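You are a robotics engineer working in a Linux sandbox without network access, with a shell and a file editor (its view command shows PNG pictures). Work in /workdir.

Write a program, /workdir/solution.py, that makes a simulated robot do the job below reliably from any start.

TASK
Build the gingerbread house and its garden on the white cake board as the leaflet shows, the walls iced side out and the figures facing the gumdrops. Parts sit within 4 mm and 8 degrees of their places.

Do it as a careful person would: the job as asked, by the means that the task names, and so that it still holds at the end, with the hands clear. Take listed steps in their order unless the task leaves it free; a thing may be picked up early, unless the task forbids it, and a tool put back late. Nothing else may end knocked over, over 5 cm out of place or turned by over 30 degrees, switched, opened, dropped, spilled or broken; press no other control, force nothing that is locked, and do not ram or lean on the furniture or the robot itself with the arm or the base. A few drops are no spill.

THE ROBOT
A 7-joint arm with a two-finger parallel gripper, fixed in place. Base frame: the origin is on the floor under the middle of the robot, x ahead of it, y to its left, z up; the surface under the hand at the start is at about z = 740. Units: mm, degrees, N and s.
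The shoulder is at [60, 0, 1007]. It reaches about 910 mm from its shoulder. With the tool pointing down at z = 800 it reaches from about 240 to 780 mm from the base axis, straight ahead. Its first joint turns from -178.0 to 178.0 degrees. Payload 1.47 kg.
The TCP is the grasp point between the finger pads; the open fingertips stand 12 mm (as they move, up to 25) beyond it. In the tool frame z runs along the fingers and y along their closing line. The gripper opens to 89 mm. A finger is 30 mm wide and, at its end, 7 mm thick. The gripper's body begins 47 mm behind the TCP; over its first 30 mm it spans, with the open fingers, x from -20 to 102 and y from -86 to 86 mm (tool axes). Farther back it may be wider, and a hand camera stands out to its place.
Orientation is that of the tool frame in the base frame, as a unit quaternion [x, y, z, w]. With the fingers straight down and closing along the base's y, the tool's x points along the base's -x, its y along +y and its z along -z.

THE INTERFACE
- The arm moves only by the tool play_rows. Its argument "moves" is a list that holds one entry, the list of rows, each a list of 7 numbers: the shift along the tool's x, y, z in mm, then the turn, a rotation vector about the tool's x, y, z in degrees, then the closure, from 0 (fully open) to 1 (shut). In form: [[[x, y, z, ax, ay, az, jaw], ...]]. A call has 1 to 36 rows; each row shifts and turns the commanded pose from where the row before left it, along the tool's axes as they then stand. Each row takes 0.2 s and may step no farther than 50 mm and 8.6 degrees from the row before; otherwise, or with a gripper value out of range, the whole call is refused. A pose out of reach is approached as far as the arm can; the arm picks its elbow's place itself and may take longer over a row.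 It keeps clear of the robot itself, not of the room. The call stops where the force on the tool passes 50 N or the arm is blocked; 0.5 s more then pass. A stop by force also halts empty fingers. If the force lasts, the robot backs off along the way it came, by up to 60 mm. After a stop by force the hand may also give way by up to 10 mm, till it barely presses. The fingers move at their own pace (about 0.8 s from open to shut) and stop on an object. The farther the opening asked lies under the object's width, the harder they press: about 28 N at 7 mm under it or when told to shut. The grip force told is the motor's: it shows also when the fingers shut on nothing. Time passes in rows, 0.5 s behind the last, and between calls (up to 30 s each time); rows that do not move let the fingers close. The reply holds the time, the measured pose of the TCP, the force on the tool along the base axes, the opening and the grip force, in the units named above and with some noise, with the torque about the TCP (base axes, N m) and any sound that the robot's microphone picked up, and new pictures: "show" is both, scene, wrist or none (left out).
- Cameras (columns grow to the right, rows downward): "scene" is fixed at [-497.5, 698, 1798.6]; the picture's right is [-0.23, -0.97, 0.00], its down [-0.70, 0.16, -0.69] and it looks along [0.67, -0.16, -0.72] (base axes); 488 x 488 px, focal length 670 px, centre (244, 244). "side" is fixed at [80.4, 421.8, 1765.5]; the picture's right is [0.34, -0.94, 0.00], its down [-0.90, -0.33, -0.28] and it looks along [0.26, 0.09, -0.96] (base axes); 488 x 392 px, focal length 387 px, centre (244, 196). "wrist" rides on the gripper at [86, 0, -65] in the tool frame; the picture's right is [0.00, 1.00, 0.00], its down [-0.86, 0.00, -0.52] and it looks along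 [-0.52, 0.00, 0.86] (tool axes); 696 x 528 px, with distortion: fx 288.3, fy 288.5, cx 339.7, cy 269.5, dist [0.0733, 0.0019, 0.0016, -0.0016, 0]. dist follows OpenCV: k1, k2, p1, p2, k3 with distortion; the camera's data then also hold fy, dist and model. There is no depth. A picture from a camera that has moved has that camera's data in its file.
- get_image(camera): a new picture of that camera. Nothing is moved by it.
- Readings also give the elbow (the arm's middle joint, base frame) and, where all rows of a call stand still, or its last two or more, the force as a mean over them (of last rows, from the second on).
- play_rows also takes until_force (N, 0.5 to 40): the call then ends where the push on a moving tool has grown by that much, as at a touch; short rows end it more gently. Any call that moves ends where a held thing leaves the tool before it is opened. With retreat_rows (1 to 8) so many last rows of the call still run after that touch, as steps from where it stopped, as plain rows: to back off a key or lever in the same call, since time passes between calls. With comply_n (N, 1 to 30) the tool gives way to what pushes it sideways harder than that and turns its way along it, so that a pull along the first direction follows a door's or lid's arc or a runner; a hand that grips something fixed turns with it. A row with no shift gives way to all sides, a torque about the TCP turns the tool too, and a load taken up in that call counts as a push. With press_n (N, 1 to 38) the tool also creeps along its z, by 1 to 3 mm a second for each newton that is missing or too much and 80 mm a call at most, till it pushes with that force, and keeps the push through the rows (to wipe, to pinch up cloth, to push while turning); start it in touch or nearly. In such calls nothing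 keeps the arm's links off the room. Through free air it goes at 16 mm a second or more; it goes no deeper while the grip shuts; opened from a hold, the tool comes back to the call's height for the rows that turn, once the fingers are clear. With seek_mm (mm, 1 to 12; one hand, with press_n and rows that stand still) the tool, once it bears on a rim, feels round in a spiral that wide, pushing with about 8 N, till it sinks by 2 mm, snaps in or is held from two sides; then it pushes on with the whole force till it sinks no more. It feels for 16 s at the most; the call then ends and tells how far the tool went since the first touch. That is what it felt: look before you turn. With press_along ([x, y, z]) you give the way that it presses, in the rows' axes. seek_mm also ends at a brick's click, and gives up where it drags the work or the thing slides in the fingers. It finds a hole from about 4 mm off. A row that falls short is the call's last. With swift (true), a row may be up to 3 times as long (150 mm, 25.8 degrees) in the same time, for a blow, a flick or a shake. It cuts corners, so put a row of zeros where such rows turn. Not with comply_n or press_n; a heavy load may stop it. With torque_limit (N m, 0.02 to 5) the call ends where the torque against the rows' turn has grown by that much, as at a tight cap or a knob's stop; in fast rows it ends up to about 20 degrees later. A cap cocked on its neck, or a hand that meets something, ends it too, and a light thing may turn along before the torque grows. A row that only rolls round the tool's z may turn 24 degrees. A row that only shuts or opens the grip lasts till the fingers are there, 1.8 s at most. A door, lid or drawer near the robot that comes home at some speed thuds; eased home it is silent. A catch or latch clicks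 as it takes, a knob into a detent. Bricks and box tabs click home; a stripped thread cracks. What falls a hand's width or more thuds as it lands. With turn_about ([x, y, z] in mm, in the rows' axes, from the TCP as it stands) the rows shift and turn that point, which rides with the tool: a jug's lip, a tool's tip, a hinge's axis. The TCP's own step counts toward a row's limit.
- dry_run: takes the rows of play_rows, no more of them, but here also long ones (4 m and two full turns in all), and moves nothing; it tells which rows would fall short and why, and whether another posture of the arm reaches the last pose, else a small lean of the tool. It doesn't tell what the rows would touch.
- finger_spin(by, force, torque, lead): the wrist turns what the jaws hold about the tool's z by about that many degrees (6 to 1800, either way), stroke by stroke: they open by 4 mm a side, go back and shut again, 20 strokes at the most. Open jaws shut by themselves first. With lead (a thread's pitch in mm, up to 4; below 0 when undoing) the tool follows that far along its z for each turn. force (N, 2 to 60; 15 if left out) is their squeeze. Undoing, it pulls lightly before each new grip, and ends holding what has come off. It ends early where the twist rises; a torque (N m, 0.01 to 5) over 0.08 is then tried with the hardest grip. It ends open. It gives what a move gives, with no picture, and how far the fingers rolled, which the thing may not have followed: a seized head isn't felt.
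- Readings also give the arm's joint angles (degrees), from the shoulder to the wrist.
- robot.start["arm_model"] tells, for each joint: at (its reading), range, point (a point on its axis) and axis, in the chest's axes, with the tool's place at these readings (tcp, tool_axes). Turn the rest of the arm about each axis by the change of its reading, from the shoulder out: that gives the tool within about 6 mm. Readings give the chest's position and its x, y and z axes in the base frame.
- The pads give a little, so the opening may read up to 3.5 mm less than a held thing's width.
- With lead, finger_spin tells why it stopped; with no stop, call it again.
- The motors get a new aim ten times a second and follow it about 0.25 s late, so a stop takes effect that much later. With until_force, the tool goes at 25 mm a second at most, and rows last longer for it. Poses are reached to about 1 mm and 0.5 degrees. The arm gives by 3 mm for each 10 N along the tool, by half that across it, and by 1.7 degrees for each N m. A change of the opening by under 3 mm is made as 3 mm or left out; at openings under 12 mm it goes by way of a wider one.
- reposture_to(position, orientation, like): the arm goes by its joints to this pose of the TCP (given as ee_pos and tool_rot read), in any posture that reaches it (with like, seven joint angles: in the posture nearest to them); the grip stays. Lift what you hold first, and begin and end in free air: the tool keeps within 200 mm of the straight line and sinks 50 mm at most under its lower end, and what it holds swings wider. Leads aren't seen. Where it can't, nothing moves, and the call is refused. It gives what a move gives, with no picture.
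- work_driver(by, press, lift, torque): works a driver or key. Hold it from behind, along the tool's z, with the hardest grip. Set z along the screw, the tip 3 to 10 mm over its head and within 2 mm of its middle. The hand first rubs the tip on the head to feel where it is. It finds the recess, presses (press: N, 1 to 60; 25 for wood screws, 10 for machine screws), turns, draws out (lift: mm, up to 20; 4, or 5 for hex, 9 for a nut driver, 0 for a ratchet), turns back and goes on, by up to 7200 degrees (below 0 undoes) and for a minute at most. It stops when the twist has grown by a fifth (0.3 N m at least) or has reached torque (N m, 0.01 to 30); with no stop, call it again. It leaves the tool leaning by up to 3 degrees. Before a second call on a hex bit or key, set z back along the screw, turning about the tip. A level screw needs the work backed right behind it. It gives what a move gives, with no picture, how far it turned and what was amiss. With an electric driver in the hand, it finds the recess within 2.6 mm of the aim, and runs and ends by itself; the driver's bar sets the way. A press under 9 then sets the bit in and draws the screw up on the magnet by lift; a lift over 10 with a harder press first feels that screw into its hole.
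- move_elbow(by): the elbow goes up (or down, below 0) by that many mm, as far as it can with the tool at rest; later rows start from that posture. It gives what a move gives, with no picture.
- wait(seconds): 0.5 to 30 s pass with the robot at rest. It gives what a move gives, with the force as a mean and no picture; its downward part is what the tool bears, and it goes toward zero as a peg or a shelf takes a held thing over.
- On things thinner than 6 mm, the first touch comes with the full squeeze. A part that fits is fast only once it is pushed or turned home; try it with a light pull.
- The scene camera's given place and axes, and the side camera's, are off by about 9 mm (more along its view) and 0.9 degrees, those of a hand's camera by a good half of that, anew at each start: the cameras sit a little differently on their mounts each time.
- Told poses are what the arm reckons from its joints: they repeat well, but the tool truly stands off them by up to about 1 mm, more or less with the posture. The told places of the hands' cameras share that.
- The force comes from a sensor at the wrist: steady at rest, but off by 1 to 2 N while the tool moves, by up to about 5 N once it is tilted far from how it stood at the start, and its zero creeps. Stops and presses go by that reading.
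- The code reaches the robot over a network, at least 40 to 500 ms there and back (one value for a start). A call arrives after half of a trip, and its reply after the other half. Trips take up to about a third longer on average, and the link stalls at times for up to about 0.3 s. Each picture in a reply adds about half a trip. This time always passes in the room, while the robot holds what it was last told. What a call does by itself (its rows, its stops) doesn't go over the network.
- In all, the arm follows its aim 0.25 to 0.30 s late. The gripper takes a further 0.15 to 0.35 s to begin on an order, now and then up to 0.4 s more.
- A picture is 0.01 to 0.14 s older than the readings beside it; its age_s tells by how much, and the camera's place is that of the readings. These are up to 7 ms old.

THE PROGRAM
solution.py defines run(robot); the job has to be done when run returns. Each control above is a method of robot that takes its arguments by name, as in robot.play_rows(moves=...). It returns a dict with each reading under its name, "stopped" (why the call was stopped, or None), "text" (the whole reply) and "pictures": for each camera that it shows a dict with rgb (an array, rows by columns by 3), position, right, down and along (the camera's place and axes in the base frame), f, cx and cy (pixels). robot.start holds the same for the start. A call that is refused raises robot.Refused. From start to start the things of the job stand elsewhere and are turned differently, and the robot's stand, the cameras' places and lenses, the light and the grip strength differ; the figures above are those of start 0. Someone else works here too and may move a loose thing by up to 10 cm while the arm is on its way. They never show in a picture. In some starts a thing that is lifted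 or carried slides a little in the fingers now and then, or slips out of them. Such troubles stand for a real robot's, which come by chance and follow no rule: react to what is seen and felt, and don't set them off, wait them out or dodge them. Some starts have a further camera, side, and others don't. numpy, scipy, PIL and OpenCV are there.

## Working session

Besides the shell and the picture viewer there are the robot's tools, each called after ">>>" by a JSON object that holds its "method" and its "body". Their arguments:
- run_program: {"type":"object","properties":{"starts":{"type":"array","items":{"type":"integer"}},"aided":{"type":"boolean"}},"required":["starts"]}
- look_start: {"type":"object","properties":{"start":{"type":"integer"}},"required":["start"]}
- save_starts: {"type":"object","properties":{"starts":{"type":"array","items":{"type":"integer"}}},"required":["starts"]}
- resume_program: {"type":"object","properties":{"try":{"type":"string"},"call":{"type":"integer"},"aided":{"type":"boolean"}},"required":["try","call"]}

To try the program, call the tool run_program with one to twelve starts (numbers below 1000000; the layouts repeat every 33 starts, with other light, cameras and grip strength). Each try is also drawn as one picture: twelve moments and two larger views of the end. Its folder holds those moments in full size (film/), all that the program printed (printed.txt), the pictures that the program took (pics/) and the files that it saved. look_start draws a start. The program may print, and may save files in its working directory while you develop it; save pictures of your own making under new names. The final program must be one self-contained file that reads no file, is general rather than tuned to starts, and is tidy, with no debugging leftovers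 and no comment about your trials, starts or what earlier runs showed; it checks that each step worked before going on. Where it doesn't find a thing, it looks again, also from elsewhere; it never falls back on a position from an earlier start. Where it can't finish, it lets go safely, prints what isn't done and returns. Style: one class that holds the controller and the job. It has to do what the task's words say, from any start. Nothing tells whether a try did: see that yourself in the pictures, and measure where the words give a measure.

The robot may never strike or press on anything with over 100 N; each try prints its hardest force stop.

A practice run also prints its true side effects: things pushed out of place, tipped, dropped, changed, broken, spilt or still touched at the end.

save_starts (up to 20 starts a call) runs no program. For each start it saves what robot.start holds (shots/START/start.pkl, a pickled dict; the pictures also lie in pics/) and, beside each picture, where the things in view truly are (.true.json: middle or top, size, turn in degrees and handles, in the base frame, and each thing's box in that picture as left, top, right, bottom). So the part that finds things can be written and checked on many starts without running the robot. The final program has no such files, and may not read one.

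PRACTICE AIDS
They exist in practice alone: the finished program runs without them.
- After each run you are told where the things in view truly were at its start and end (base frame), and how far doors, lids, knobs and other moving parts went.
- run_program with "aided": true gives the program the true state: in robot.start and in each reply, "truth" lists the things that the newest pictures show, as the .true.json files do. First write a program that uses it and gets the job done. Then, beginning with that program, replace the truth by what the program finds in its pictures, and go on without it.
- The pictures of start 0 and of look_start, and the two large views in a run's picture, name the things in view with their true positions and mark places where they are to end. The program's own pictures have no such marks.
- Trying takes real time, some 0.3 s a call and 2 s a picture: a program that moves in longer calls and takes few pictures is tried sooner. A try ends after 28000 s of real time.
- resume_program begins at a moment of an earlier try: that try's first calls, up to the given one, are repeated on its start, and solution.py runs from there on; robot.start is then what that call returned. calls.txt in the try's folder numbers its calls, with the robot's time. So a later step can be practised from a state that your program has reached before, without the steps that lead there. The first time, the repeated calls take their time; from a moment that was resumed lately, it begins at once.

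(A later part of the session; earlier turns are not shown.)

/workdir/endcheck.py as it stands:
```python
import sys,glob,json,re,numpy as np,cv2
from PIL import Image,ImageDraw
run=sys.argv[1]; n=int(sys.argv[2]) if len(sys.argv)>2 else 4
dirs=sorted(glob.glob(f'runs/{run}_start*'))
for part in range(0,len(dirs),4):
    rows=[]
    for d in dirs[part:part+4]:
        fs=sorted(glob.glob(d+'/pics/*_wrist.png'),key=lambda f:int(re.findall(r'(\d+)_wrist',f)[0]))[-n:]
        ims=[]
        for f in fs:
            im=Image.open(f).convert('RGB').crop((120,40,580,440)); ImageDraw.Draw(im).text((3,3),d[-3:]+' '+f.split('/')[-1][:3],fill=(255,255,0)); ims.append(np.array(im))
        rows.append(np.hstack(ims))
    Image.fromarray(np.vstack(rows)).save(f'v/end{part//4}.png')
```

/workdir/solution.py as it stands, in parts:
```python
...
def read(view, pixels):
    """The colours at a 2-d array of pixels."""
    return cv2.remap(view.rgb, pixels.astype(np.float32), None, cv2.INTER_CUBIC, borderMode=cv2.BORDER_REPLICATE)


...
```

>>> {"method": "run_program", "body": {"starts": [146,147,148,149,150,151,152,153,154,155,156,158]}}

```text
start 146: the program ran to its end; ended at 1129 s after 427 calls; force stops 0; side effects: none; picture: runs/049_start146/film.png
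truly, at the start (base frame, mm): slotted cake board middle [375.0, 346.0, 748.0], turned -45.0 degrees; back gable middle [200.0, 641.0, 804.0], turned -45.0 degrees; door gable middle [151.0, 592.0, 804.0], turned -45.0 degrees; gingerbread wall middle [86.0, 558.0, 779.0], turned -45.0 degrees; gingerbread wall middle [176.0, 467.0, 779.0], turned -45.0 degrees; gingerbread tree middle [295.0, 547.0, 786.0], turned -45.0 degrees; gingerbread tree middle [245.0, 497.0, 786.0], turned -45.0 degrees; gingerbread man middle [120.0, 431.0, 779.0], turned -45.0 degrees; gingerbread snowman middle [50.0, 502.0, 780.0], turned -45.0 degrees; roof slab middle [589.0, 226.0, 767.0], turned -40.0 degrees; roof slab middle [532.0, 157.0, 767.0], turned -40.0 degrees; long candy stick middle [485.0, 100.0, 768.0], turned 50.0 degrees; short candy stick middle [701.0, 150.0, 775.0], turned 140.0 degrees; short candy stick middle [671.0, 113.0, 775.0], turned 140.0 degrees; short candy stick middle [640.0, 76.0, 775.0], turned 140.0 degrees; short candy stick middle [610.0, 39.0, 775.0], turned 140.0 degrees
truly, at the end (base frame, mm): slotted cake board middle [375.0, 346.0, 748.0], turned -45.0 degrees; back gable middle [439.0, 410.0, 804.0], turned 135.0 degrees; door gable middle [368.0, 339.0, 804.0], turned -45.0 degrees; gingerbread wall middle [440.0, 339.0, 779.0], turned 45.0 degrees; gingerbread wall middle [367.0, 412.0, 779.0], turned -135.0 degrees; gingerbread tree middle [465.0, 292.0, 786.0], turned -45.0 degrees; gingerbread tree middle [320.0, 437.0, 786.0], turned -45.0 degrees; gingerbread man middle [274.0, 376.0, 779.0], turned -45.0 degrees; gingerbread snowman middle [405.0, 247.0, 780.0], turned -45.0 degrees; roof slab middle [432.0, 347.0, 844.0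], turned 45.0 degrees; roof slab middle [375.0, 403.0, 844.0], turned -135.0 degrees; long candy stick middle [403.0, 375.0, 869.0], turned -45.0 degrees; short candy stick middle [364.0, 284.0, 776.0], turned 90.0 degrees; short candy stick middle [312.0, 335.0, 776.0], turned 120.0 degrees; short candy stick middle [515.0, 331.0, 776.0], turned 165.0 degrees; short candy stick middle [359.0, 487.0, 776.0], turned -180.0 degrees
The house and its garden are built.

start 147: the program ran to its end; ended at 1328 s after 551 calls; force stops 0; side effects: none; picture: runs/049_start147/film.png
truly, at the start (base frame, mm): slotted cake board middle [510.0, 80.0, 748.0], turned -90.0 degrees; back gable middle [595.0, 412.0, 804.0], turned -90.0 degrees; door gable middle [525.0, 412.0, 804.0], turned -90.0 degrees; gingerbread wall middle [455.0, 434.0, 779.0], turned -90.0 degrees; gingerbread wall middle [455.0, 306.0, 779.0], turned -90.0 degrees; gingerbread tree middle [595.0, 278.0, 786.0], turned -90.0 degrees; gingerbread tree middle [525.0, 278.0, 786.0], turned -90.0 degrees; gingerbread man middle [390.0, 320.0, 779.0], turned -90.0 degrees; gingerbread snowman middle [390.0, 420.0, 780.0], turned -90.0 degrees; roof slab middle [582.0, -170.0, 767.0], turned -90.0 degrees; roof slab middle [492.0, -170.0, 767.0], turned -90.0 degrees; long candy stick middle [419.0, -170.0, 768.0], turned 0.0 degrees; short candy stick middle [595.0, -305.0, 775.0], turned 90.0 degrees; short candy stick middle [547.0, -305.0, 775.0], turned 90.0 degrees; short candy stick middle [499.0, -305.0, 775.0], turned 90.0 degrees; short candy stick middle [451.0, -305.0, 775.0], turned 90.0 degrees
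truly, at the end (base frame, mm): slotted cake board middle [510.0, 80.0, 748.0], turned -90.0 degrees; back gable middle [600.0, 81.0, 804.0], turned 90.0 degrees; door gable middle [499.0, 81.0, 804.0], turned -90.0 degrees; gingerbread wall middle [549.0, 29.0, 779.0], turned 0.0 degrees; gingerbread wall middle [549.0, 132.0, 779.0], turned -180.0 degrees; gingerbread tree middle [534.0, -22.0, 786.0], turned -90.0 degrees; gingerbread tree middle [535.0, 183.0, 786.0], turned -90.0 degrees; gingerbread man middle [459.0, 172.0, 779.0], turned -90.0 degrees; gingerbread snowman middle [460.0, -11.0, 780.0], turned -90.0 degrees; roof slab middle [551.0, 41.0, 844.0], turned 0.0 degrees; roof slab middle [549.0, 121.0, 844.0], turned 180.0 degrees; long candy stick middle [550.0, 81.0, 869.0], turned 90.0 degrees; short candy stick middle [458.0, 45.0, 776.0], turned 31.0 degrees; short candy stick middle [458.0, 116.0, 776.0], turned 90.0 degrees; short candy stick middle [598.0, -29.0, 776.0], turned 135.0 degrees; short candy stick middle [598.0, 190.0, 776.0], turned 90.0 degrees
The house and its garden are built.

start 148: the program ran to its end; ended at 1312 s after 538 calls; force stops 0; side effects: none; picture: runs/049_start148/film.png
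truly, at the start (base frame, mm): slotted cake board middle [410.0, 311.0, 748.0], turned -45.0 degrees; back gable middle [235.0, 606.0, 804.0], turned -45.0 degrees; door gable middle [186.0, 556.0, 804.0], turned -45.0 degrees; gingerbread wall middle [121.0, 523.0, 779.0], turned -45.0 degrees; gingerbread wall middle [211.0, 432.0, 779.0], turned -45.0 degrees; gingerbread tree middle [330.0, 511.0, 786.0], turned -45.0 degrees; gingerbread tree middle [281.0, 462.0, 786.0], turned -45.0 degrees; gingerbread man middle [156.0, 396.0, 779.0], turned -45.0 degrees; gingerbread snowman middle [85.0, 467.0, 780.0], turned -45.0 degrees; roof slab middle [638.0, 179.0, 767.0], turned -49.0 degrees; roof slab middle [570.0, 121.0, 767.0], turned -49.0 degrees; long candy stick middle [515.0, 73.0, 768.0], turned 41.0 degrees; short candy stick middle [736.0, 86.0, 775.0], turned 131.0 degrees; short candy stick middle [700.0, 54.0, 775.0], turned 131.0 degrees; short candy stick middle [664.0, 23.0, 775.0], turned 131.0 degrees; short candy stick middle [627.0, -8.0, 775.0], turned 131.0 degrees
truly, at the end (base frame, mm): slotted cake board middle [410.0, 311.0, 748.0], turned -45.0 degrees; back gable middle [474.0, 375.0, 804.0], turned 135.0 degrees; door gable middle [403.0, 304.0, 804.0], turned -45.0 degrees; gingerbread wall middle [475.0, 303.0, 779.0], turned 45.0 degrees; gingerbread wall middle [402.0, 376.0, 779.0], turned -135.0 degrees; gingerbread tree middle [500.0, 256.0, 786.0], turned -45.0 degrees; gingerbread tree middle [355.0, 401.0, 786.0], turned -45.0 degrees; gingerbread man middle [310.0, 340.0, 779.0], turned -45.0 degrees; gingerbread snowman middle [440.0, 211.0, 780.0], turned -45.0 degrees; roof slab middle [467.0, 312.0, 844.0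], turned 45.0 degrees; roof slab middle [410.0, 368.0, 844.0], turned -135.0 degrees; long candy stick middle [438.0, 340.0, 869.0], turned 135.0 degrees; short candy stick middle [399.0, 249.0, 776.0], turned 90.0 degrees; short candy stick middle [347.0, 300.0, 776.0], turned 120.0 degrees; short candy stick middle [550.0, 296.0, 776.0], turned 167.0 degrees; short candy stick middle [395.0, 452.0, 776.0], turned 75.0 degrees
The house and its garden are built.

start 149: the program ran to its end; ended at 1004 s after 445 calls; force stops 0; side effects: none; picture: runs/049_start149/film.png
truly, at the start (base frame, mm): slotted cake board middle [410.0, 311.0, 748.0], turned -45.0 degrees; back gable middle [228.0, 606.0, 804.0], turned -44.0 degrees; door gable middle [179.0, 555.0, 804.0], turned -44.0 degrees; gingerbread wall middle [115.0, 520.0, 779.0], turned -44.0 degrees; gingerbread wall middle [207.0, 431.0, 779.0], turned -44.0 degrees; gingerbread tree middle [324.0, 513.0, 786.0], turned -44.0 degrees; gingerbread tree middle [276.0, 463.0, 786.0], turned -44.0 degrees; gingerbread man middle [152.0, 394.0, 779.0], turned -44.0 degrees; gingerbread snowman middle [80.0, 463.0, 780.0], turned -44.0 degrees; roof slab middle [645.0, 207.0, 767.0], turned -45.0 degrees; roof slab middle [581.0, 144.0, 767.0], turned -45.0 degrees; long candy stick middle [529.0, 93.0, 768.0], turned 45.0 degrees; short candy stick middle [749.0, 120.0, 775.0], turned 135.0 degrees; short candy stick middle [715.0, 86.0, 775.0], turned 135.0 degrees; short candy stick middle [680.0, 53.0, 775.0], turned 135.0 degrees; short candy stick middle [646.0, 19.0, 775.0], turned 135.0 degrees
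truly, at the end (base frame, mm): slotted cake board middle [410.0, 311.0, 748.0], turned -45.0 degrees; back gable middle [473.0, 375.0, 804.0], turned 135.0 degrees; door gable middle [403.0, 305.0, 804.0], turned -45.0 degrees; gingerbread wall middle [475.0, 304.0, 779.0], turned 45.0 degrees; gingerbread wall middle [402.0, 376.0, 779.0], turned -135.0 degrees; gingerbread tree middle [501.0, 257.0, 786.0], turned -45.0 degrees; gingerbread tree middle [355.0, 401.0, 786.0], turned -45.0 degrees; gingerbread man middle [310.0, 340.0, 779.0], turned -45.0 degrees; gingerbread snowman middle [439.0, 211.0, 780.0], turned -45.0 degrees; roof slab middle [466.0, 311.0, 844.0], turned 45.0 degrees; roof slab middle [410.0, 368.0, 844.0], turned -135.0 degrees; long candy stick middle [438.0, 340.0, 869.0], turned 135.0 degrees; short candy stick middle [399.0, 249.0, 776.0], turned 120.0 degrees; short candy stick middle [347.0, 300.0, 776.0], turned 135.0 degrees; short candy stick middle [550.0, 296.0, 776.0], turned 118.0 degrees; short candy stick middle [395.0, 452.0, 776.0], turned -178.0 degrees
The house and its garden are built.

start 150: the program ran to its end; ended at 1107 s after 488 calls; force stops 0; side effects: none; picture: runs/049_start150/film.png
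truly, at the start (base frame, mm): slotted cake board middle [375.0, 488.0, 748.0], turned -45.0 degrees; back gable middle [200.0, 783.0, 804.0], turned -45.0 degrees; door gable middle [151.0, 733.0, 804.0], turned -45.0 degrees; gingerbread wall middle [86.0, 699.0, 779.0], turned -45.0 degrees; gingerbread wall middle [176.0, 609.0, 779.0], turned -45.0 degrees; gingerbread tree middle [295.0, 688.0, 786.0], turned -45.0 degrees; gingerbread tree middle [245.0, 639.0, 786.0], turned -45.0 degrees; gingerbread man middle [120.0, 573.0, 779.0], turned -45.0 degrees; gingerbread snowman middle [50.0, 643.0, 780.0], turned -45.0 degrees; roof slab middle [632.0, 355.0, 767.0], turned 127.0 degrees; roof slab middle [539.0, 298.0, 767.0], turned -45.0 degrees; long candy stick middle [487.0, 247.0, 768.0], turned 45.0 degrees; short candy stick middle [707.0, 276.0, 775.0], turned 135.0 degrees; short candy stick middle [673.0, 242.0, 775.0], turned 135.0 degrees; short candy stick middle [639.0, 208.0, 775.0], turned 135.0 degrees; short candy stick middle [605.0, 174.0, 775.0], turned 135.0 degrees
truly, at the end (base frame, mm): slotted cake board middle [375.0, 488.0, 748.0], turned -45.0 degrees; back gable middle [439.0, 552.0, 804.0], turned 135.0 degrees; door gable middle [367.0, 481.0, 804.0], turned -45.0 degrees; gingerbread wall middle [440.0, 480.0, 779.0], turned 45.0 degrees; gingerbread wall middle [367.0, 554.0, 779.0], turned -135.0 degrees; gingerbread tree middle [465.0, 433.0, 786.0], turned -45.0 degrees; gingerbread tree middle [320.0, 578.0, 786.0], turned -45.0 degrees; gingerbread man middle [275.0, 518.0, 779.0], turned -45.0 degrees; gingerbread snowman middle [405.0, 388.0, 780.0], turned -45.0 degrees; roof slab middle [375.0, 546.0,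 844.0], turned -135.0 degrees; roof slab middle [432.0, 489.0, 844.0], turned 45.0 degrees; long candy stick middle [403.0, 516.0, 869.0], turned -45.0 degrees; short candy stick middle [364.0, 426.0, 776.0], turned 105.0 degrees; short candy stick middle [313.0, 477.0, 776.0], turned 135.0 degrees; short candy stick middle [515.0, 472.0, 776.0], turned 165.0 degrees; short candy stick middle [360.0, 628.0, 776.0], turned -120.0 degrees
The house and its garden are built.

start 151: the program ran to its end; ended at 1272 s after 552 calls; force stops 0; side effects: none; picture: runs/049_start151/film.png
truly, at the start (base frame, mm): slotted cake board middle [433.0, 133.0, 748.0], turned -90.0 degrees; back gable middle [545.0, 462.0, 804.0], turned -90.0 degrees; door gable middle [475.0, 462.0, 804.0], turned -90.0 degrees; gingerbread wall middle [405.0, 484.0, 779.0], turned -90.0 degrees; gingerbread wall middle [405.0, 356.0, 779.0], turned -90.0 degrees; gingerbread tree middle [545.0, 328.0, 786.0], turned -90.0 degrees; gingerbread tree middle [475.0, 328.0, 786.0], turned -90.0 degrees; gingerbread man middle [340.0, 370.0, 779.0], turned -90.0 degrees; gingerbread snowman middle [340.0, 470.0, 780.0], turned -90.0 degrees; roof slab middle [507.0, -108.0, 767.0], turned -87.0 degrees; roof slab middle [417.0, -113.0, 767.0], turned -87.0 degrees; long candy stick middle [345.0, -117.0, 768.0], turned 3.0 degrees; short candy stick middle [528.0, -242.0, 775.0], turned 93.0 degrees; short candy stick middle [480.0, -244.0, 775.0], turned 93.0 degrees; short candy stick middle [432.0, -247.0, 775.0], turned 93.0 degrees; short candy stick middle [384.0, -250.0, 775.0], turned 93.0 degrees
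truly, at the end (base frame, mm): slotted cake board middle [433.0, 133.0, 748.0], turned -90.0 degrees; back gable middle [523.0, 133.0, 804.0], turned 90.0 degrees; door gable middle [423.0, 133.0, 804.0], turned -90.0 degrees; gingerbread wall middle [474.0, 81.0, 779.0], turned 0.0 degrees; gingerbread wall middle [473.0, 184.0, 779.0], turned -180.0 degrees; gingerbread tree middle [459.0, 30.0, 786.0], turned -90.0 degrees; gingerbread tree middle [458.0, 235.0, 786.0], turned -90.0 degrees; gingerbread man middle [382.0, 224.0, 779.0], turned -90.0 degrees; gingerbread snowman middle [384.0, 41.0, 780.0], turned -90.0 degrees; roof slab middle [474.0, 173.0, 844.0], turned -180.0 degrees; roof slab middle [473.0, 93.0, 844.0], turned 0.0 degrees; long candy stick middle [473.0, 133.0, 869.0], turned 90.0 degrees; short candy stick middle [381.0, 96.0, 776.0], turned 30.0 degrees; short candy stick middle [381.0, 168.0, 776.0], turned 60.0 degrees; short candy stick middle [521.0, 23.0, 776.0], turned 120.0 degrees; short candy stick middle [521.0, 243.0, 776.0], turned 75.0 degrees
The house and its garden are built.

start 152: the program ran to its end; ended at 1107 s after 525 calls; force stops 0; side effects: none; picture: runs/049_start152/film.png
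truly, at the start (base frame, mm): slotted cake board middle [339.0, 382.0, 748.0], turned -45.0 degrees; back gable middle [165.0, 677.0, 804.0], turned -45.0 degrees; door gable middle [115.0, 627.0, 804.0], turned -45.0 degrees; gingerbread wall middle [50.0, 593.0, 779.0], turned -45.0 degrees; gingerbread wall middle [141.0, 503.0, 779.0], turned -45.0 degrees; gingerbread tree middle [260.0, 582.0, 786.0], turned -45.0 degrees; gingerbread tree middle [210.0, 532.0, 786.0], turned -45.0 degrees; gingerbread man middle [85.0, 467.0, 779.0], turned -45.0 degrees; gingerbread snowman middle [14.0, 537.0, 780.0], turned -45.0 degrees; roof slab middle [565.0, 290.0, 767.0], turned -32.0 degrees; roof slab middle [524.0, 167.0, 767.0], turned -40.0 degrees; long candy stick middle [477.0, 112.0, 768.0], turned 50.0 degrees; short candy stick middle [694.0, 159.0, 775.0], turned 140.0 degrees; short candy stick middle [663.0, 122.0, 775.0], turned 140.0 degrees; short candy stick middle [632.0, 85.0, 775.0], turned 140.0 degrees; short candy stick middle [601.0, 49.0, 775.0], turned 140.0 degrees
truly, at the end (base frame, mm): slotted cake board middle [339.0, 382.0, 748.0], turned -45.0 degrees; back gable middle [403.0, 445.0, 804.0], turned 135.0 degrees; door gable middle [332.0, 374.0, 804.0], turned -45.0 degrees; gingerbread wall middle [403.0, 373.0, 779.0], turned 45.0 degrees; gingerbread wall middle [331.0, 446.0, 779.0], turned -135.0 degrees; gingerbread tree middle [430.0, 327.0, 786.0], turned -45.0 degrees; gingerbread tree middle [285.0, 472.0, 786.0], turned -45.0 degrees; gingerbread man middle [239.0, 411.0, 779.0], turned -45.0 degrees; gingerbread snowman middle [368.0, 282.0, 780.0], turned -45.0 degrees; roof slab middle [339.0, 438.0, 844.0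], turned -135.0 degrees; roof slab middle [396.0, 382.0, 844.0], turned 45.0 degrees; long candy stick middle [368.0, 411.0, 869.0], turned -45.0 degrees; short candy stick middle [328.0, 320.0, 776.0], turned 90.0 degrees; short candy stick middle [277.0, 371.0, 776.0], turned 120.0 degrees; short candy stick middle [479.0, 367.0, 776.0], turned -179.0 degrees; short candy stick middle [324.0, 522.0, 776.0], turned 106.0 degrees
The house and its garden are built.

start 153: the program ran to its end; ended at 1212 s after 485 calls; force stops 0; side effects: none; picture: runs/049_start153/film.png
truly, at the start (base frame, mm): slotted cake board middle [510.0, 80.0, 748.0], turned -90.0 degrees; back gable middle [595.0, 412.0, 804.0], turned -90.0 degrees; door gable middle [525.0, 412.0, 804.0], turned -90.0 degrees; gingerbread wall middle [455.0, 434.0, 779.0], turned -90.0 degrees; gingerbread wall middle [455.0, 306.0, 779.0], turned -90.0 degrees; gingerbread tree middle [595.0, 278.0, 786.0], turned -90.0 degrees; gingerbread tree middle [525.0, 278.0, 786.0], turned -90.0 degrees; gingerbread man middle [390.0, 320.0, 779.0], turned -90.0 degrees; gingerbread snowman middle [390.0, 420.0, 780.0], turned -90.0 degrees; roof slab middle [577.0, -190.0, 767.0], turned -98.0 degrees; roof slab middle [488.0, -177.0, 767.0], turned -98.0 degrees; long candy stick middle [416.0, -166.0, 768.0], turned -8.0 degrees; short candy stick middle [570.0, -326.0, 775.0], turned 82.0 degrees; short candy stick middle [523.0, -319.0, 775.0], turned 82.0 degrees; short candy stick middle [475.0, -312.0, 775.0], turned 82.0 degrees; short candy stick middle [428.0, -305.0, 775.0], turned 82.0 degrees
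truly, at the end (base frame, mm): slotted cake board middle [510.0, 80.0, 748.0], turned -90.0 degrees; back gable middle [600.0, 80.0, 804.0], turned 90.0 degrees; door gable middle [499.0, 81.0, 804.0], turned -90.0 degrees; gingerbread wall middle [550.0, 28.0, 779.0], turned 0.0 degrees; gingerbread wall middle [551.0, 132.0, 779.0], turned 180.0 degrees; gingerbread tree middle [535.0, -22.0, 786.0], turned -90.0 degrees; gingerbread tree middle [535.0, 183.0, 786.0], turned -90.0 degrees; gingerbread man middle [460.0, 172.0, 779.0], turned -90.0 degrees; gingerbread snowman middle [460.0, -11.0, 780.0], turned -90.0 degrees; roof slab middle [551.0, 40.0, 844.0], turned 0.0 degrees; roof slab middle [550.0, 120.0, 844.0], turned 180.0 degrees; long candy stick middle [550.0, 80.0, 869.0], turned 90.0 degrees; short candy stick middle [459.0, 44.0, 776.0], turned 14.0 degrees; short candy stick middle [459.0, 116.0, 776.0], turned 30.0 degrees; short candy stick middle [599.0, -30.0, 776.0], turned 105.0 degrees; short candy stick middle [598.0, 190.0, 776.0], turned 76.0 degrees
The house and its garden are built.

start 154: the program ran to its end; ended at 1116 s after 428 calls; force stops 0; side effects: none; picture: runs/049_start154/film.png
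truly, at the start (base frame, mm): slotted cake board middle [510.0, 80.0, 748.0], turned -90.0 degrees; back gable middle [595.0, 412.0, 804.0], turned -90.0 degrees; door gable middle [525.0, 412.0, 804.0], turned -90.0 degrees; gingerbread wall middle [455.0, 434.0, 779.0], turned -90.0 degrees; gingerbread wall middle [455.0, 306.0, 779.0], turned -90.0 degrees; gingerbread tree middle [595.0, 278.0, 786.0], turned -90.0 degrees; gingerbread tree middle [525.0, 278.0, 786.0], turned -90.0 degrees; gingerbread man middle [390.0, 320.0, 779.0], turned -90.0 degrees; gingerbread snowman middle [390.0, 420.0, 780.0], turned -90.0 degrees; roof slab middle [595.0, -201.0, 767.0], turned 93.0 degrees; roof slab middle [492.0, -170.0, 767.0], turned -87.0 degrees; long candy stick middle [419.0, -174.0, 768.0], turned 3.0 degrees; short candy stick middle [602.0, -300.0, 775.0], turned 93.0 degrees; short candy stick middle [554.0, -302.0, 775.0], turned 93.0 degrees; short candy stick middle [506.0, -305.0, 775.0], turned 93.0 degrees; short candy stick middle [458.0, -307.0, 775.0], turned 93.0 degrees
truly, at the end (base frame, mm): slotted cake board middle [510.0, 80.0, 748.0], turned -90.0 degrees; back gable middle [600.0, 80.0, 804.0], turned 90.0 degrees; door gable middle [499.0, 81.0, 804.0], turned -90.0 degrees; gingerbread wall middle [549.0, 29.0, 779.0], turned 0.0 degrees; gingerbread wall middle [550.0, 132.0, 779.0], turned 180.0 degrees; gingerbread tree middle [535.0, -22.0, 786.0], turned -90.0 degrees; gingerbread tree middle [535.0, 183.0, 786.0], turned -90.0 degrees; gingerbread man middle [459.0, 172.0, 779.0], turned -90.0 degrees; gingerbread snowman middle [460.0, -11.0, 780.0], turned -90.0 degrees; roof slab middle [550.0, 40.0, 844.0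], turned 0.0 degrees; roof slab middle [549.0, 120.0, 844.0], turned 180.0 degrees; long candy stick middle [550.0, 80.0, 869.0], turned 90.0 degrees; short candy stick middle [458.0, 44.0, 776.0], turned 30.0 degrees; short candy stick middle [458.0, 116.0, 776.0], turned 90.0 degrees; short candy stick middle [598.0, -30.0, 776.0], turned 120.0 degrees; short candy stick middle [598.0, 190.0, 776.0], turned 75.0 degrees
The house and its garden are built.

start 155: the program ran to its end; ended at 1083 s after 449 calls; force stops 0; side effects: none; picture: runs/049_start155/film.png
truly, at the start (base frame, mm): slotted cake board middle [560.0, 130.0, 748.0], turned -90.0 degrees; back gable middle [645.0, 462.0, 804.0], turned -90.0 degrees; door gable middle [575.0, 462.0, 804.0], turned -90.0 degrees; gingerbread wall middle [505.0, 484.0, 779.0], turned -90.0 degrees; gingerbread wall middle [505.0, 356.0, 779.0], turned -90.0 degrees; gingerbread tree middle [645.0, 328.0, 786.0], turned -90.0 degrees; gingerbread tree middle [575.0, 328.0, 786.0], turned -90.0 degrees; gingerbread man middle [440.0, 370.0, 779.0], turned -90.0 degrees; gingerbread snowman middle [440.0, 470.0, 780.0], turned -90.0 degrees; roof slab middle [632.0, -123.0, 767.0], turned -89.0 degrees; roof slab middle [542.0, -124.0, 767.0], turned -89.0 degrees; long candy stick middle [470.0, -125.0, 768.0], turned 1.0 degrees; short candy stick middle [648.0, -258.0, 775.0], turned 91.0 degrees; short candy stick middle [600.0, -258.0, 775.0], turned 91.0 degrees; short candy stick middle [552.0, -259.0, 775.0], turned 91.0 degrees; short candy stick middle [504.0, -260.0, 775.0], turned 91.0 degrees
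truly, at the end (base frame, mm): slotted cake board middle [560.0, 130.0, 748.0], turned -90.0 degrees; back gable middle [650.0, 131.0, 804.0], turned 90.0 degrees; door gable middle [550.0, 131.0, 804.0], turned -90.0 degrees; gingerbread wall middle [600.0, 79.0, 779.0], turned 0.0 degrees; gingerbread wall middle [599.0, 182.0, 779.0], turned -180.0 degrees; gingerbread tree middle [585.0, 28.0, 786.0], turned -90.0 degrees; gingerbread tree middle [585.0, 233.0, 786.0], turned -90.0 degrees; gingerbread man middle [509.0, 222.0, 779.0], turned -90.0 degrees; gingerbread snowman middle [510.0, 39.0, 780.0], turned -90.0 degrees; roof slab middle [601.0, 91.0, 844.0], turned 0.0 degrees; roof slab middle [599.0, 171.0, 844.0], turned -180.0 degrees; long candy stick middle [600.0, 131.0, 869.0], turned 90.0 degrees; short candy stick middle [508.0, 94.0, 776.0], turned 30.0 degrees; short candy stick middle [508.0, 167.0, 776.0], turned 75.0 degrees; short candy stick middle [648.0, 21.0, 776.0], turned 135.0 degrees; short candy stick middle [648.0, 240.0, 776.0], turned 60.0 degrees
The house and its garden are built.

start 156: the program ran to its end; ended at 1076 s after 448 calls; force stops 0; side effects: none; picture: runs/049_start156/film.png
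truly, at the start (base frame, mm): slotted cake board middle [431.0, 401.0, 748.0], turned -46.0 degrees; back gable middle [271.0, 712.0, 804.0], turned -45.0 degrees; door gable middle [221.0, 663.0, 804.0], turned -45.0 degrees; gingerbread wall middle [156.0, 629.0, 779.0], turned -45.0 degrees; gingerbread wall middle [247.0, 538.0, 779.0], turned -45.0 degrees; gingerbread tree middle [366.0, 617.0, 786.0], turned -45.0 degrees; gingerbread tree middle [316.0, 568.0, 786.0], turned -45.0 degrees; gingerbread man middle [191.0, 502.0, 779.0], turned -45.0 degrees; gingerbread snowman middle [120.0, 573.0, 780.0], turned -45.0 degrees; roof slab middle [694.0, 278.0, 767.0], turned -45.0 degrees; roof slab middle [630.0, 215.0, 767.0], turned -45.0 degrees; long candy stick middle [578.0, 164.0, 768.0], turned 45.0 degrees; short candy stick middle [798.0, 191.0, 775.0], turned 135.0 degrees; short candy stick middle [764.0, 158.0, 775.0], turned 135.0 degrees; short candy stick middle [730.0, 124.0, 775.0], turned 135.0 degrees; short candy stick middle [695.0, 90.0, 775.0], turned 135.0 degrees
truly, at the end (base frame, mm): slotted cake board middle [431.0, 401.0, 748.0], turned -46.0 degrees; back gable middle [496.0, 464.0, 804.0], turned 134.0 degrees; door gable middle [424.0, 394.0, 804.0], turned -46.0 degrees; gingerbread wall middle [496.0, 392.0, 779.0], turned 44.0 degrees; gingerbread wall middle [424.0, 466.0, 779.0], turned -136.0 degrees; gingerbread tree middle [522.0, 345.0, 786.0], turned -46.0 degrees; gingerbread tree middle [378.0, 492.0, 786.0], turned -46.0 degrees; gingerbread man middle [332.0, 431.0, 779.0], turned -46.0 degrees; gingerbread snowman middle [459.0, 300.0, 780.0], turned -46.0 degrees; roof slab middle [488.0, 401.0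, 844.0], turned 44.0 degrees; roof slab middle [432.0, 457.0, 844.0], turned -136.0 degrees; long candy stick middle [461.0, 429.0, 869.0], turned 134.0 degrees; short candy stick middle [420.0, 339.0, 776.0], turned 179.0 degrees; short candy stick middle [369.0, 391.0, 776.0], turned 179.0 degrees; short candy stick middle [571.0, 384.0, 776.0], turned 89.0 degrees; short candy stick middle [417.0, 542.0, 776.0], turned 89.0 degrees
The house and its garden are built.

start 158: the program ran to its end; ended at 1139 s after 490 calls; force stops 0; side effects: none; picture: runs/049_start158/film.png
truly, at the start (base frame, mm): slotted cake board middle [410.0, 311.0, 748.0], turned -45.0 degrees; back gable middle [235.0, 606.0, 804.0], turned -45.0 degrees; door gable middle [186.0, 556.0, 804.0], turned -45.0 degrees; gingerbread wall middle [121.0, 523.0, 779.0], turned -45.0 degrees; gingerbread wall middle [211.0, 432.0, 779.0], turned -45.0 degrees; gingerbread tree middle [330.0, 511.0, 786.0], turned -45.0 degrees; gingerbread tree middle [281.0, 462.0, 786.0], turned -45.0 degrees; gingerbread man middle [156.0, 396.0, 779.0], turned -45.0 degrees; gingerbread snowman middle [85.0, 467.0, 780.0], turned -45.0 degrees; roof slab middle [603.0, 265.0, 767.0], turned 133.0 degrees; roof slab middle [574.0, 122.0, 767.0], turned -45.0 degrees; long candy stick middle [523.0, 70.0, 768.0], turned 45.0 degrees; short candy stick middle [742.0, 99.0, 775.0], turned 135.0 degrees; short candy stick middle [709.0, 65.0, 775.0], turned 135.0 degrees; short candy stick middle [675.0, 31.0, 775.0], turned 135.0 degrees; short candy stick middle [641.0, -3.0, 775.0], turned 135.0 degrees
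truly, at the end (base frame, mm): slotted cake board middle [410.0, 311.0, 748.0], turned -45.0 degrees; back gable middle [473.0, 375.0, 804.0], turned 135.0 degrees; door gable middle [403.0, 304.0, 804.0], turned -45.0 degrees; gingerbread wall middle [475.0, 304.0, 779.0], turned 45.0 degrees; gingerbread wall middle [401.0, 375.0, 779.0], turned -135.0 degrees; gingerbread tree middle [500.0, 256.0, 786.0], turned -45.0 degrees; gingerbread tree middle [356.0, 401.0, 786.0], turned -45.0 degrees; gingerbread man middle [310.0, 340.0, 779.0], turned -45.0 degrees; gingerbread snowman middle [439.0, 211.0, 780.0], turned -45.0 degrees; roof slab middle [410.0, 368.0, 844.0], turned -135.0 degrees; roof slab middle [466.0, 310.0, 844.0], turned 45.0 degrees; long candy stick middle [439.0, 340.0, 869.0], turned 135.0 degrees; short candy stick middle [399.0, 249.0, 776.0], turned 105.0 degrees; short candy stick middle [348.0, 300.0, 776.0], turned 120.0 degrees; short candy stick middle [549.0, 296.0, 776.0], turned -179.0 degrees; short candy stick middle [394.0, 451.0, 776.0], turned 90.0 degrees
The house and its garden are built.
```

```bash
cd /workdir && python - <<'EOF'
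s=open('meas047.py').read()
a=s.index('D={'); b=s.index("names=")
D='''D={
146:((375,346,-45),[(439,410,135),(368,339,-45),(440,339,45),(367,412,-135),(465,292,-45),(320,437,-45),(274,376,-45),(405,247,-45),(432,347,45),(375,403,-135),(403,375,-45),(364,284),(312,335),(515,331),(359,487)]),
147:((510,80,-90),[(600,81,90),(499,81,-90),(549,29,0),(549,132,-180),(534,-22,-90),(535,183,-90),(459,172,-90),(460,-11,-90),(551,41,0),(549,121,180),(550,81,90),(458,45),(458,116),(598,-29),(598,190)]),
148:((410,311,-45),[(474,375,135),(403,304,-45),(475,303,45),(402,376,-135),(500,256,-45),(355,401,-45),(310,340,-45),(440,211,-45),(467,312,45),(410,368,-135),(438,340,135),(399,249),(347,300),(550,296),(395,452)]),
149:((410,311,-45),[(473,375,135),(403,305,-45),(475,304,45),(402,376,-135),(501,257,-45),(355,401,-45),(310,340,-45),(439,211,-45),(466,311,45),(410,368,-135),(438,340,135),(399,249),(347,300),(550,296),(395,452)]),
150:((375,488,-45),[(439,552,135),(367,481,-45),(440,480,45),(367,554,-135),(465,433,-45),(320,578,-45),(275,518,-45),(405,388,-45),(375,546,-135),(432,489,45),(403,516,-45),(364,426),(313,477),(515,472),(360,628)]),
151:((433,133,-90),[(523,133,90),(423,133,-90),(474,81,0),(473,184,-180),(459,30,-90),(458,235,-90),(382,224,-90),(384,41,-90),(474,173,-180),(473,93,0),(473,133,90),(381,96),(381,168),(521,23),(521,243)]),
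152:((339,382,-45),[(403,445,135),(332,374,-45),(403,373,45),(331,446,-135),(430,327,-45),(285,472,-45),(239,411,-45),(368,282,-45),(339,438,-135),(396,382,45),(368,411,-45),(328,320),(277,371),(479,367),(324,522)]),
153:((510,80,-90),[(600,80,90),(499,81,-90),(550,28,0),(551,132,180),(535,-22,-90),(535,183,-90),(460,172,-90),(460,-11,-90),(551,40,0),(550,120,180),(550,80,90),(459,44),(459,116),(599,-30),(598,190)]),
154:((510,80,-90),[(600,80,90),(499,81,-90),(549,29,0),(550,132,180),(535,-22,-90),(535,183,-90),(459,172,-90),(460,-11,-90),(550,40,0),(549,120,180),(550,80,90),(458,44),(458,116),(598,-30),(598,190)]),
155:((560,130,-90),[(650,131,90),(550,131,-90),(600,79,0),(599,182,-180),(585,28,-90),(585,233,-90),(509,222,-90),(510,39,-90),(601,91,0),(599,171,-180),(600,131,90),(508,94),(508,167),(648,21),(648,240)]),
156:((431,401,-46),[(496,464,134),(424,394,-46),(496,392,44),(424,466,-136),(522,345,-46),(378,492,-46),(332,431,-46),(459,300,-46),(488,401,44),(432,457,-136),(461,429,134),(420,339),(369,391),(571,384),(417,542)]),
158:((410,311,-45),[(473,375,135),(403,304,-45),(475,304,45),(401,375,-135),(500,256,-45),(356,401,-45),(310,340,-45),(439,211,-45),(410,368,-135),(466,310,45),(439,340,135),(399,249),(348,300),(549,296),(394,451)]),
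}
'''
exec(s[:a]+D+s[b:])
EOF
python endcheck.py 049 4; cmp solution.py final_047.py && cmp solution.py runs/049_start158/solution.py && echo same
```

```text
146 (np.float64(1.4), 'snow') turn 0
147 (np.float64(1.4), 'tree') turn 0
148 (np.float64(1.1), 'slab') turn 0
149 (np.float64(1.3), 'tree') turn 0
150 (np.float64(1.4), 'slab') turn 0
151 (np.float64(1.4), 'man') turn 0
152 (np.float64(1.3), 'tree') turn 0
153 (np.float64(1.4), 'door') turn 0
154 (np.float64(1.4), 'door') turn 0
155 (np.float64(1.4), 'slab') turn 0
156 (np.float64(1.7), 'man') turn 0
158 (np.float64(1.3), 'tree') turn 0
same
```

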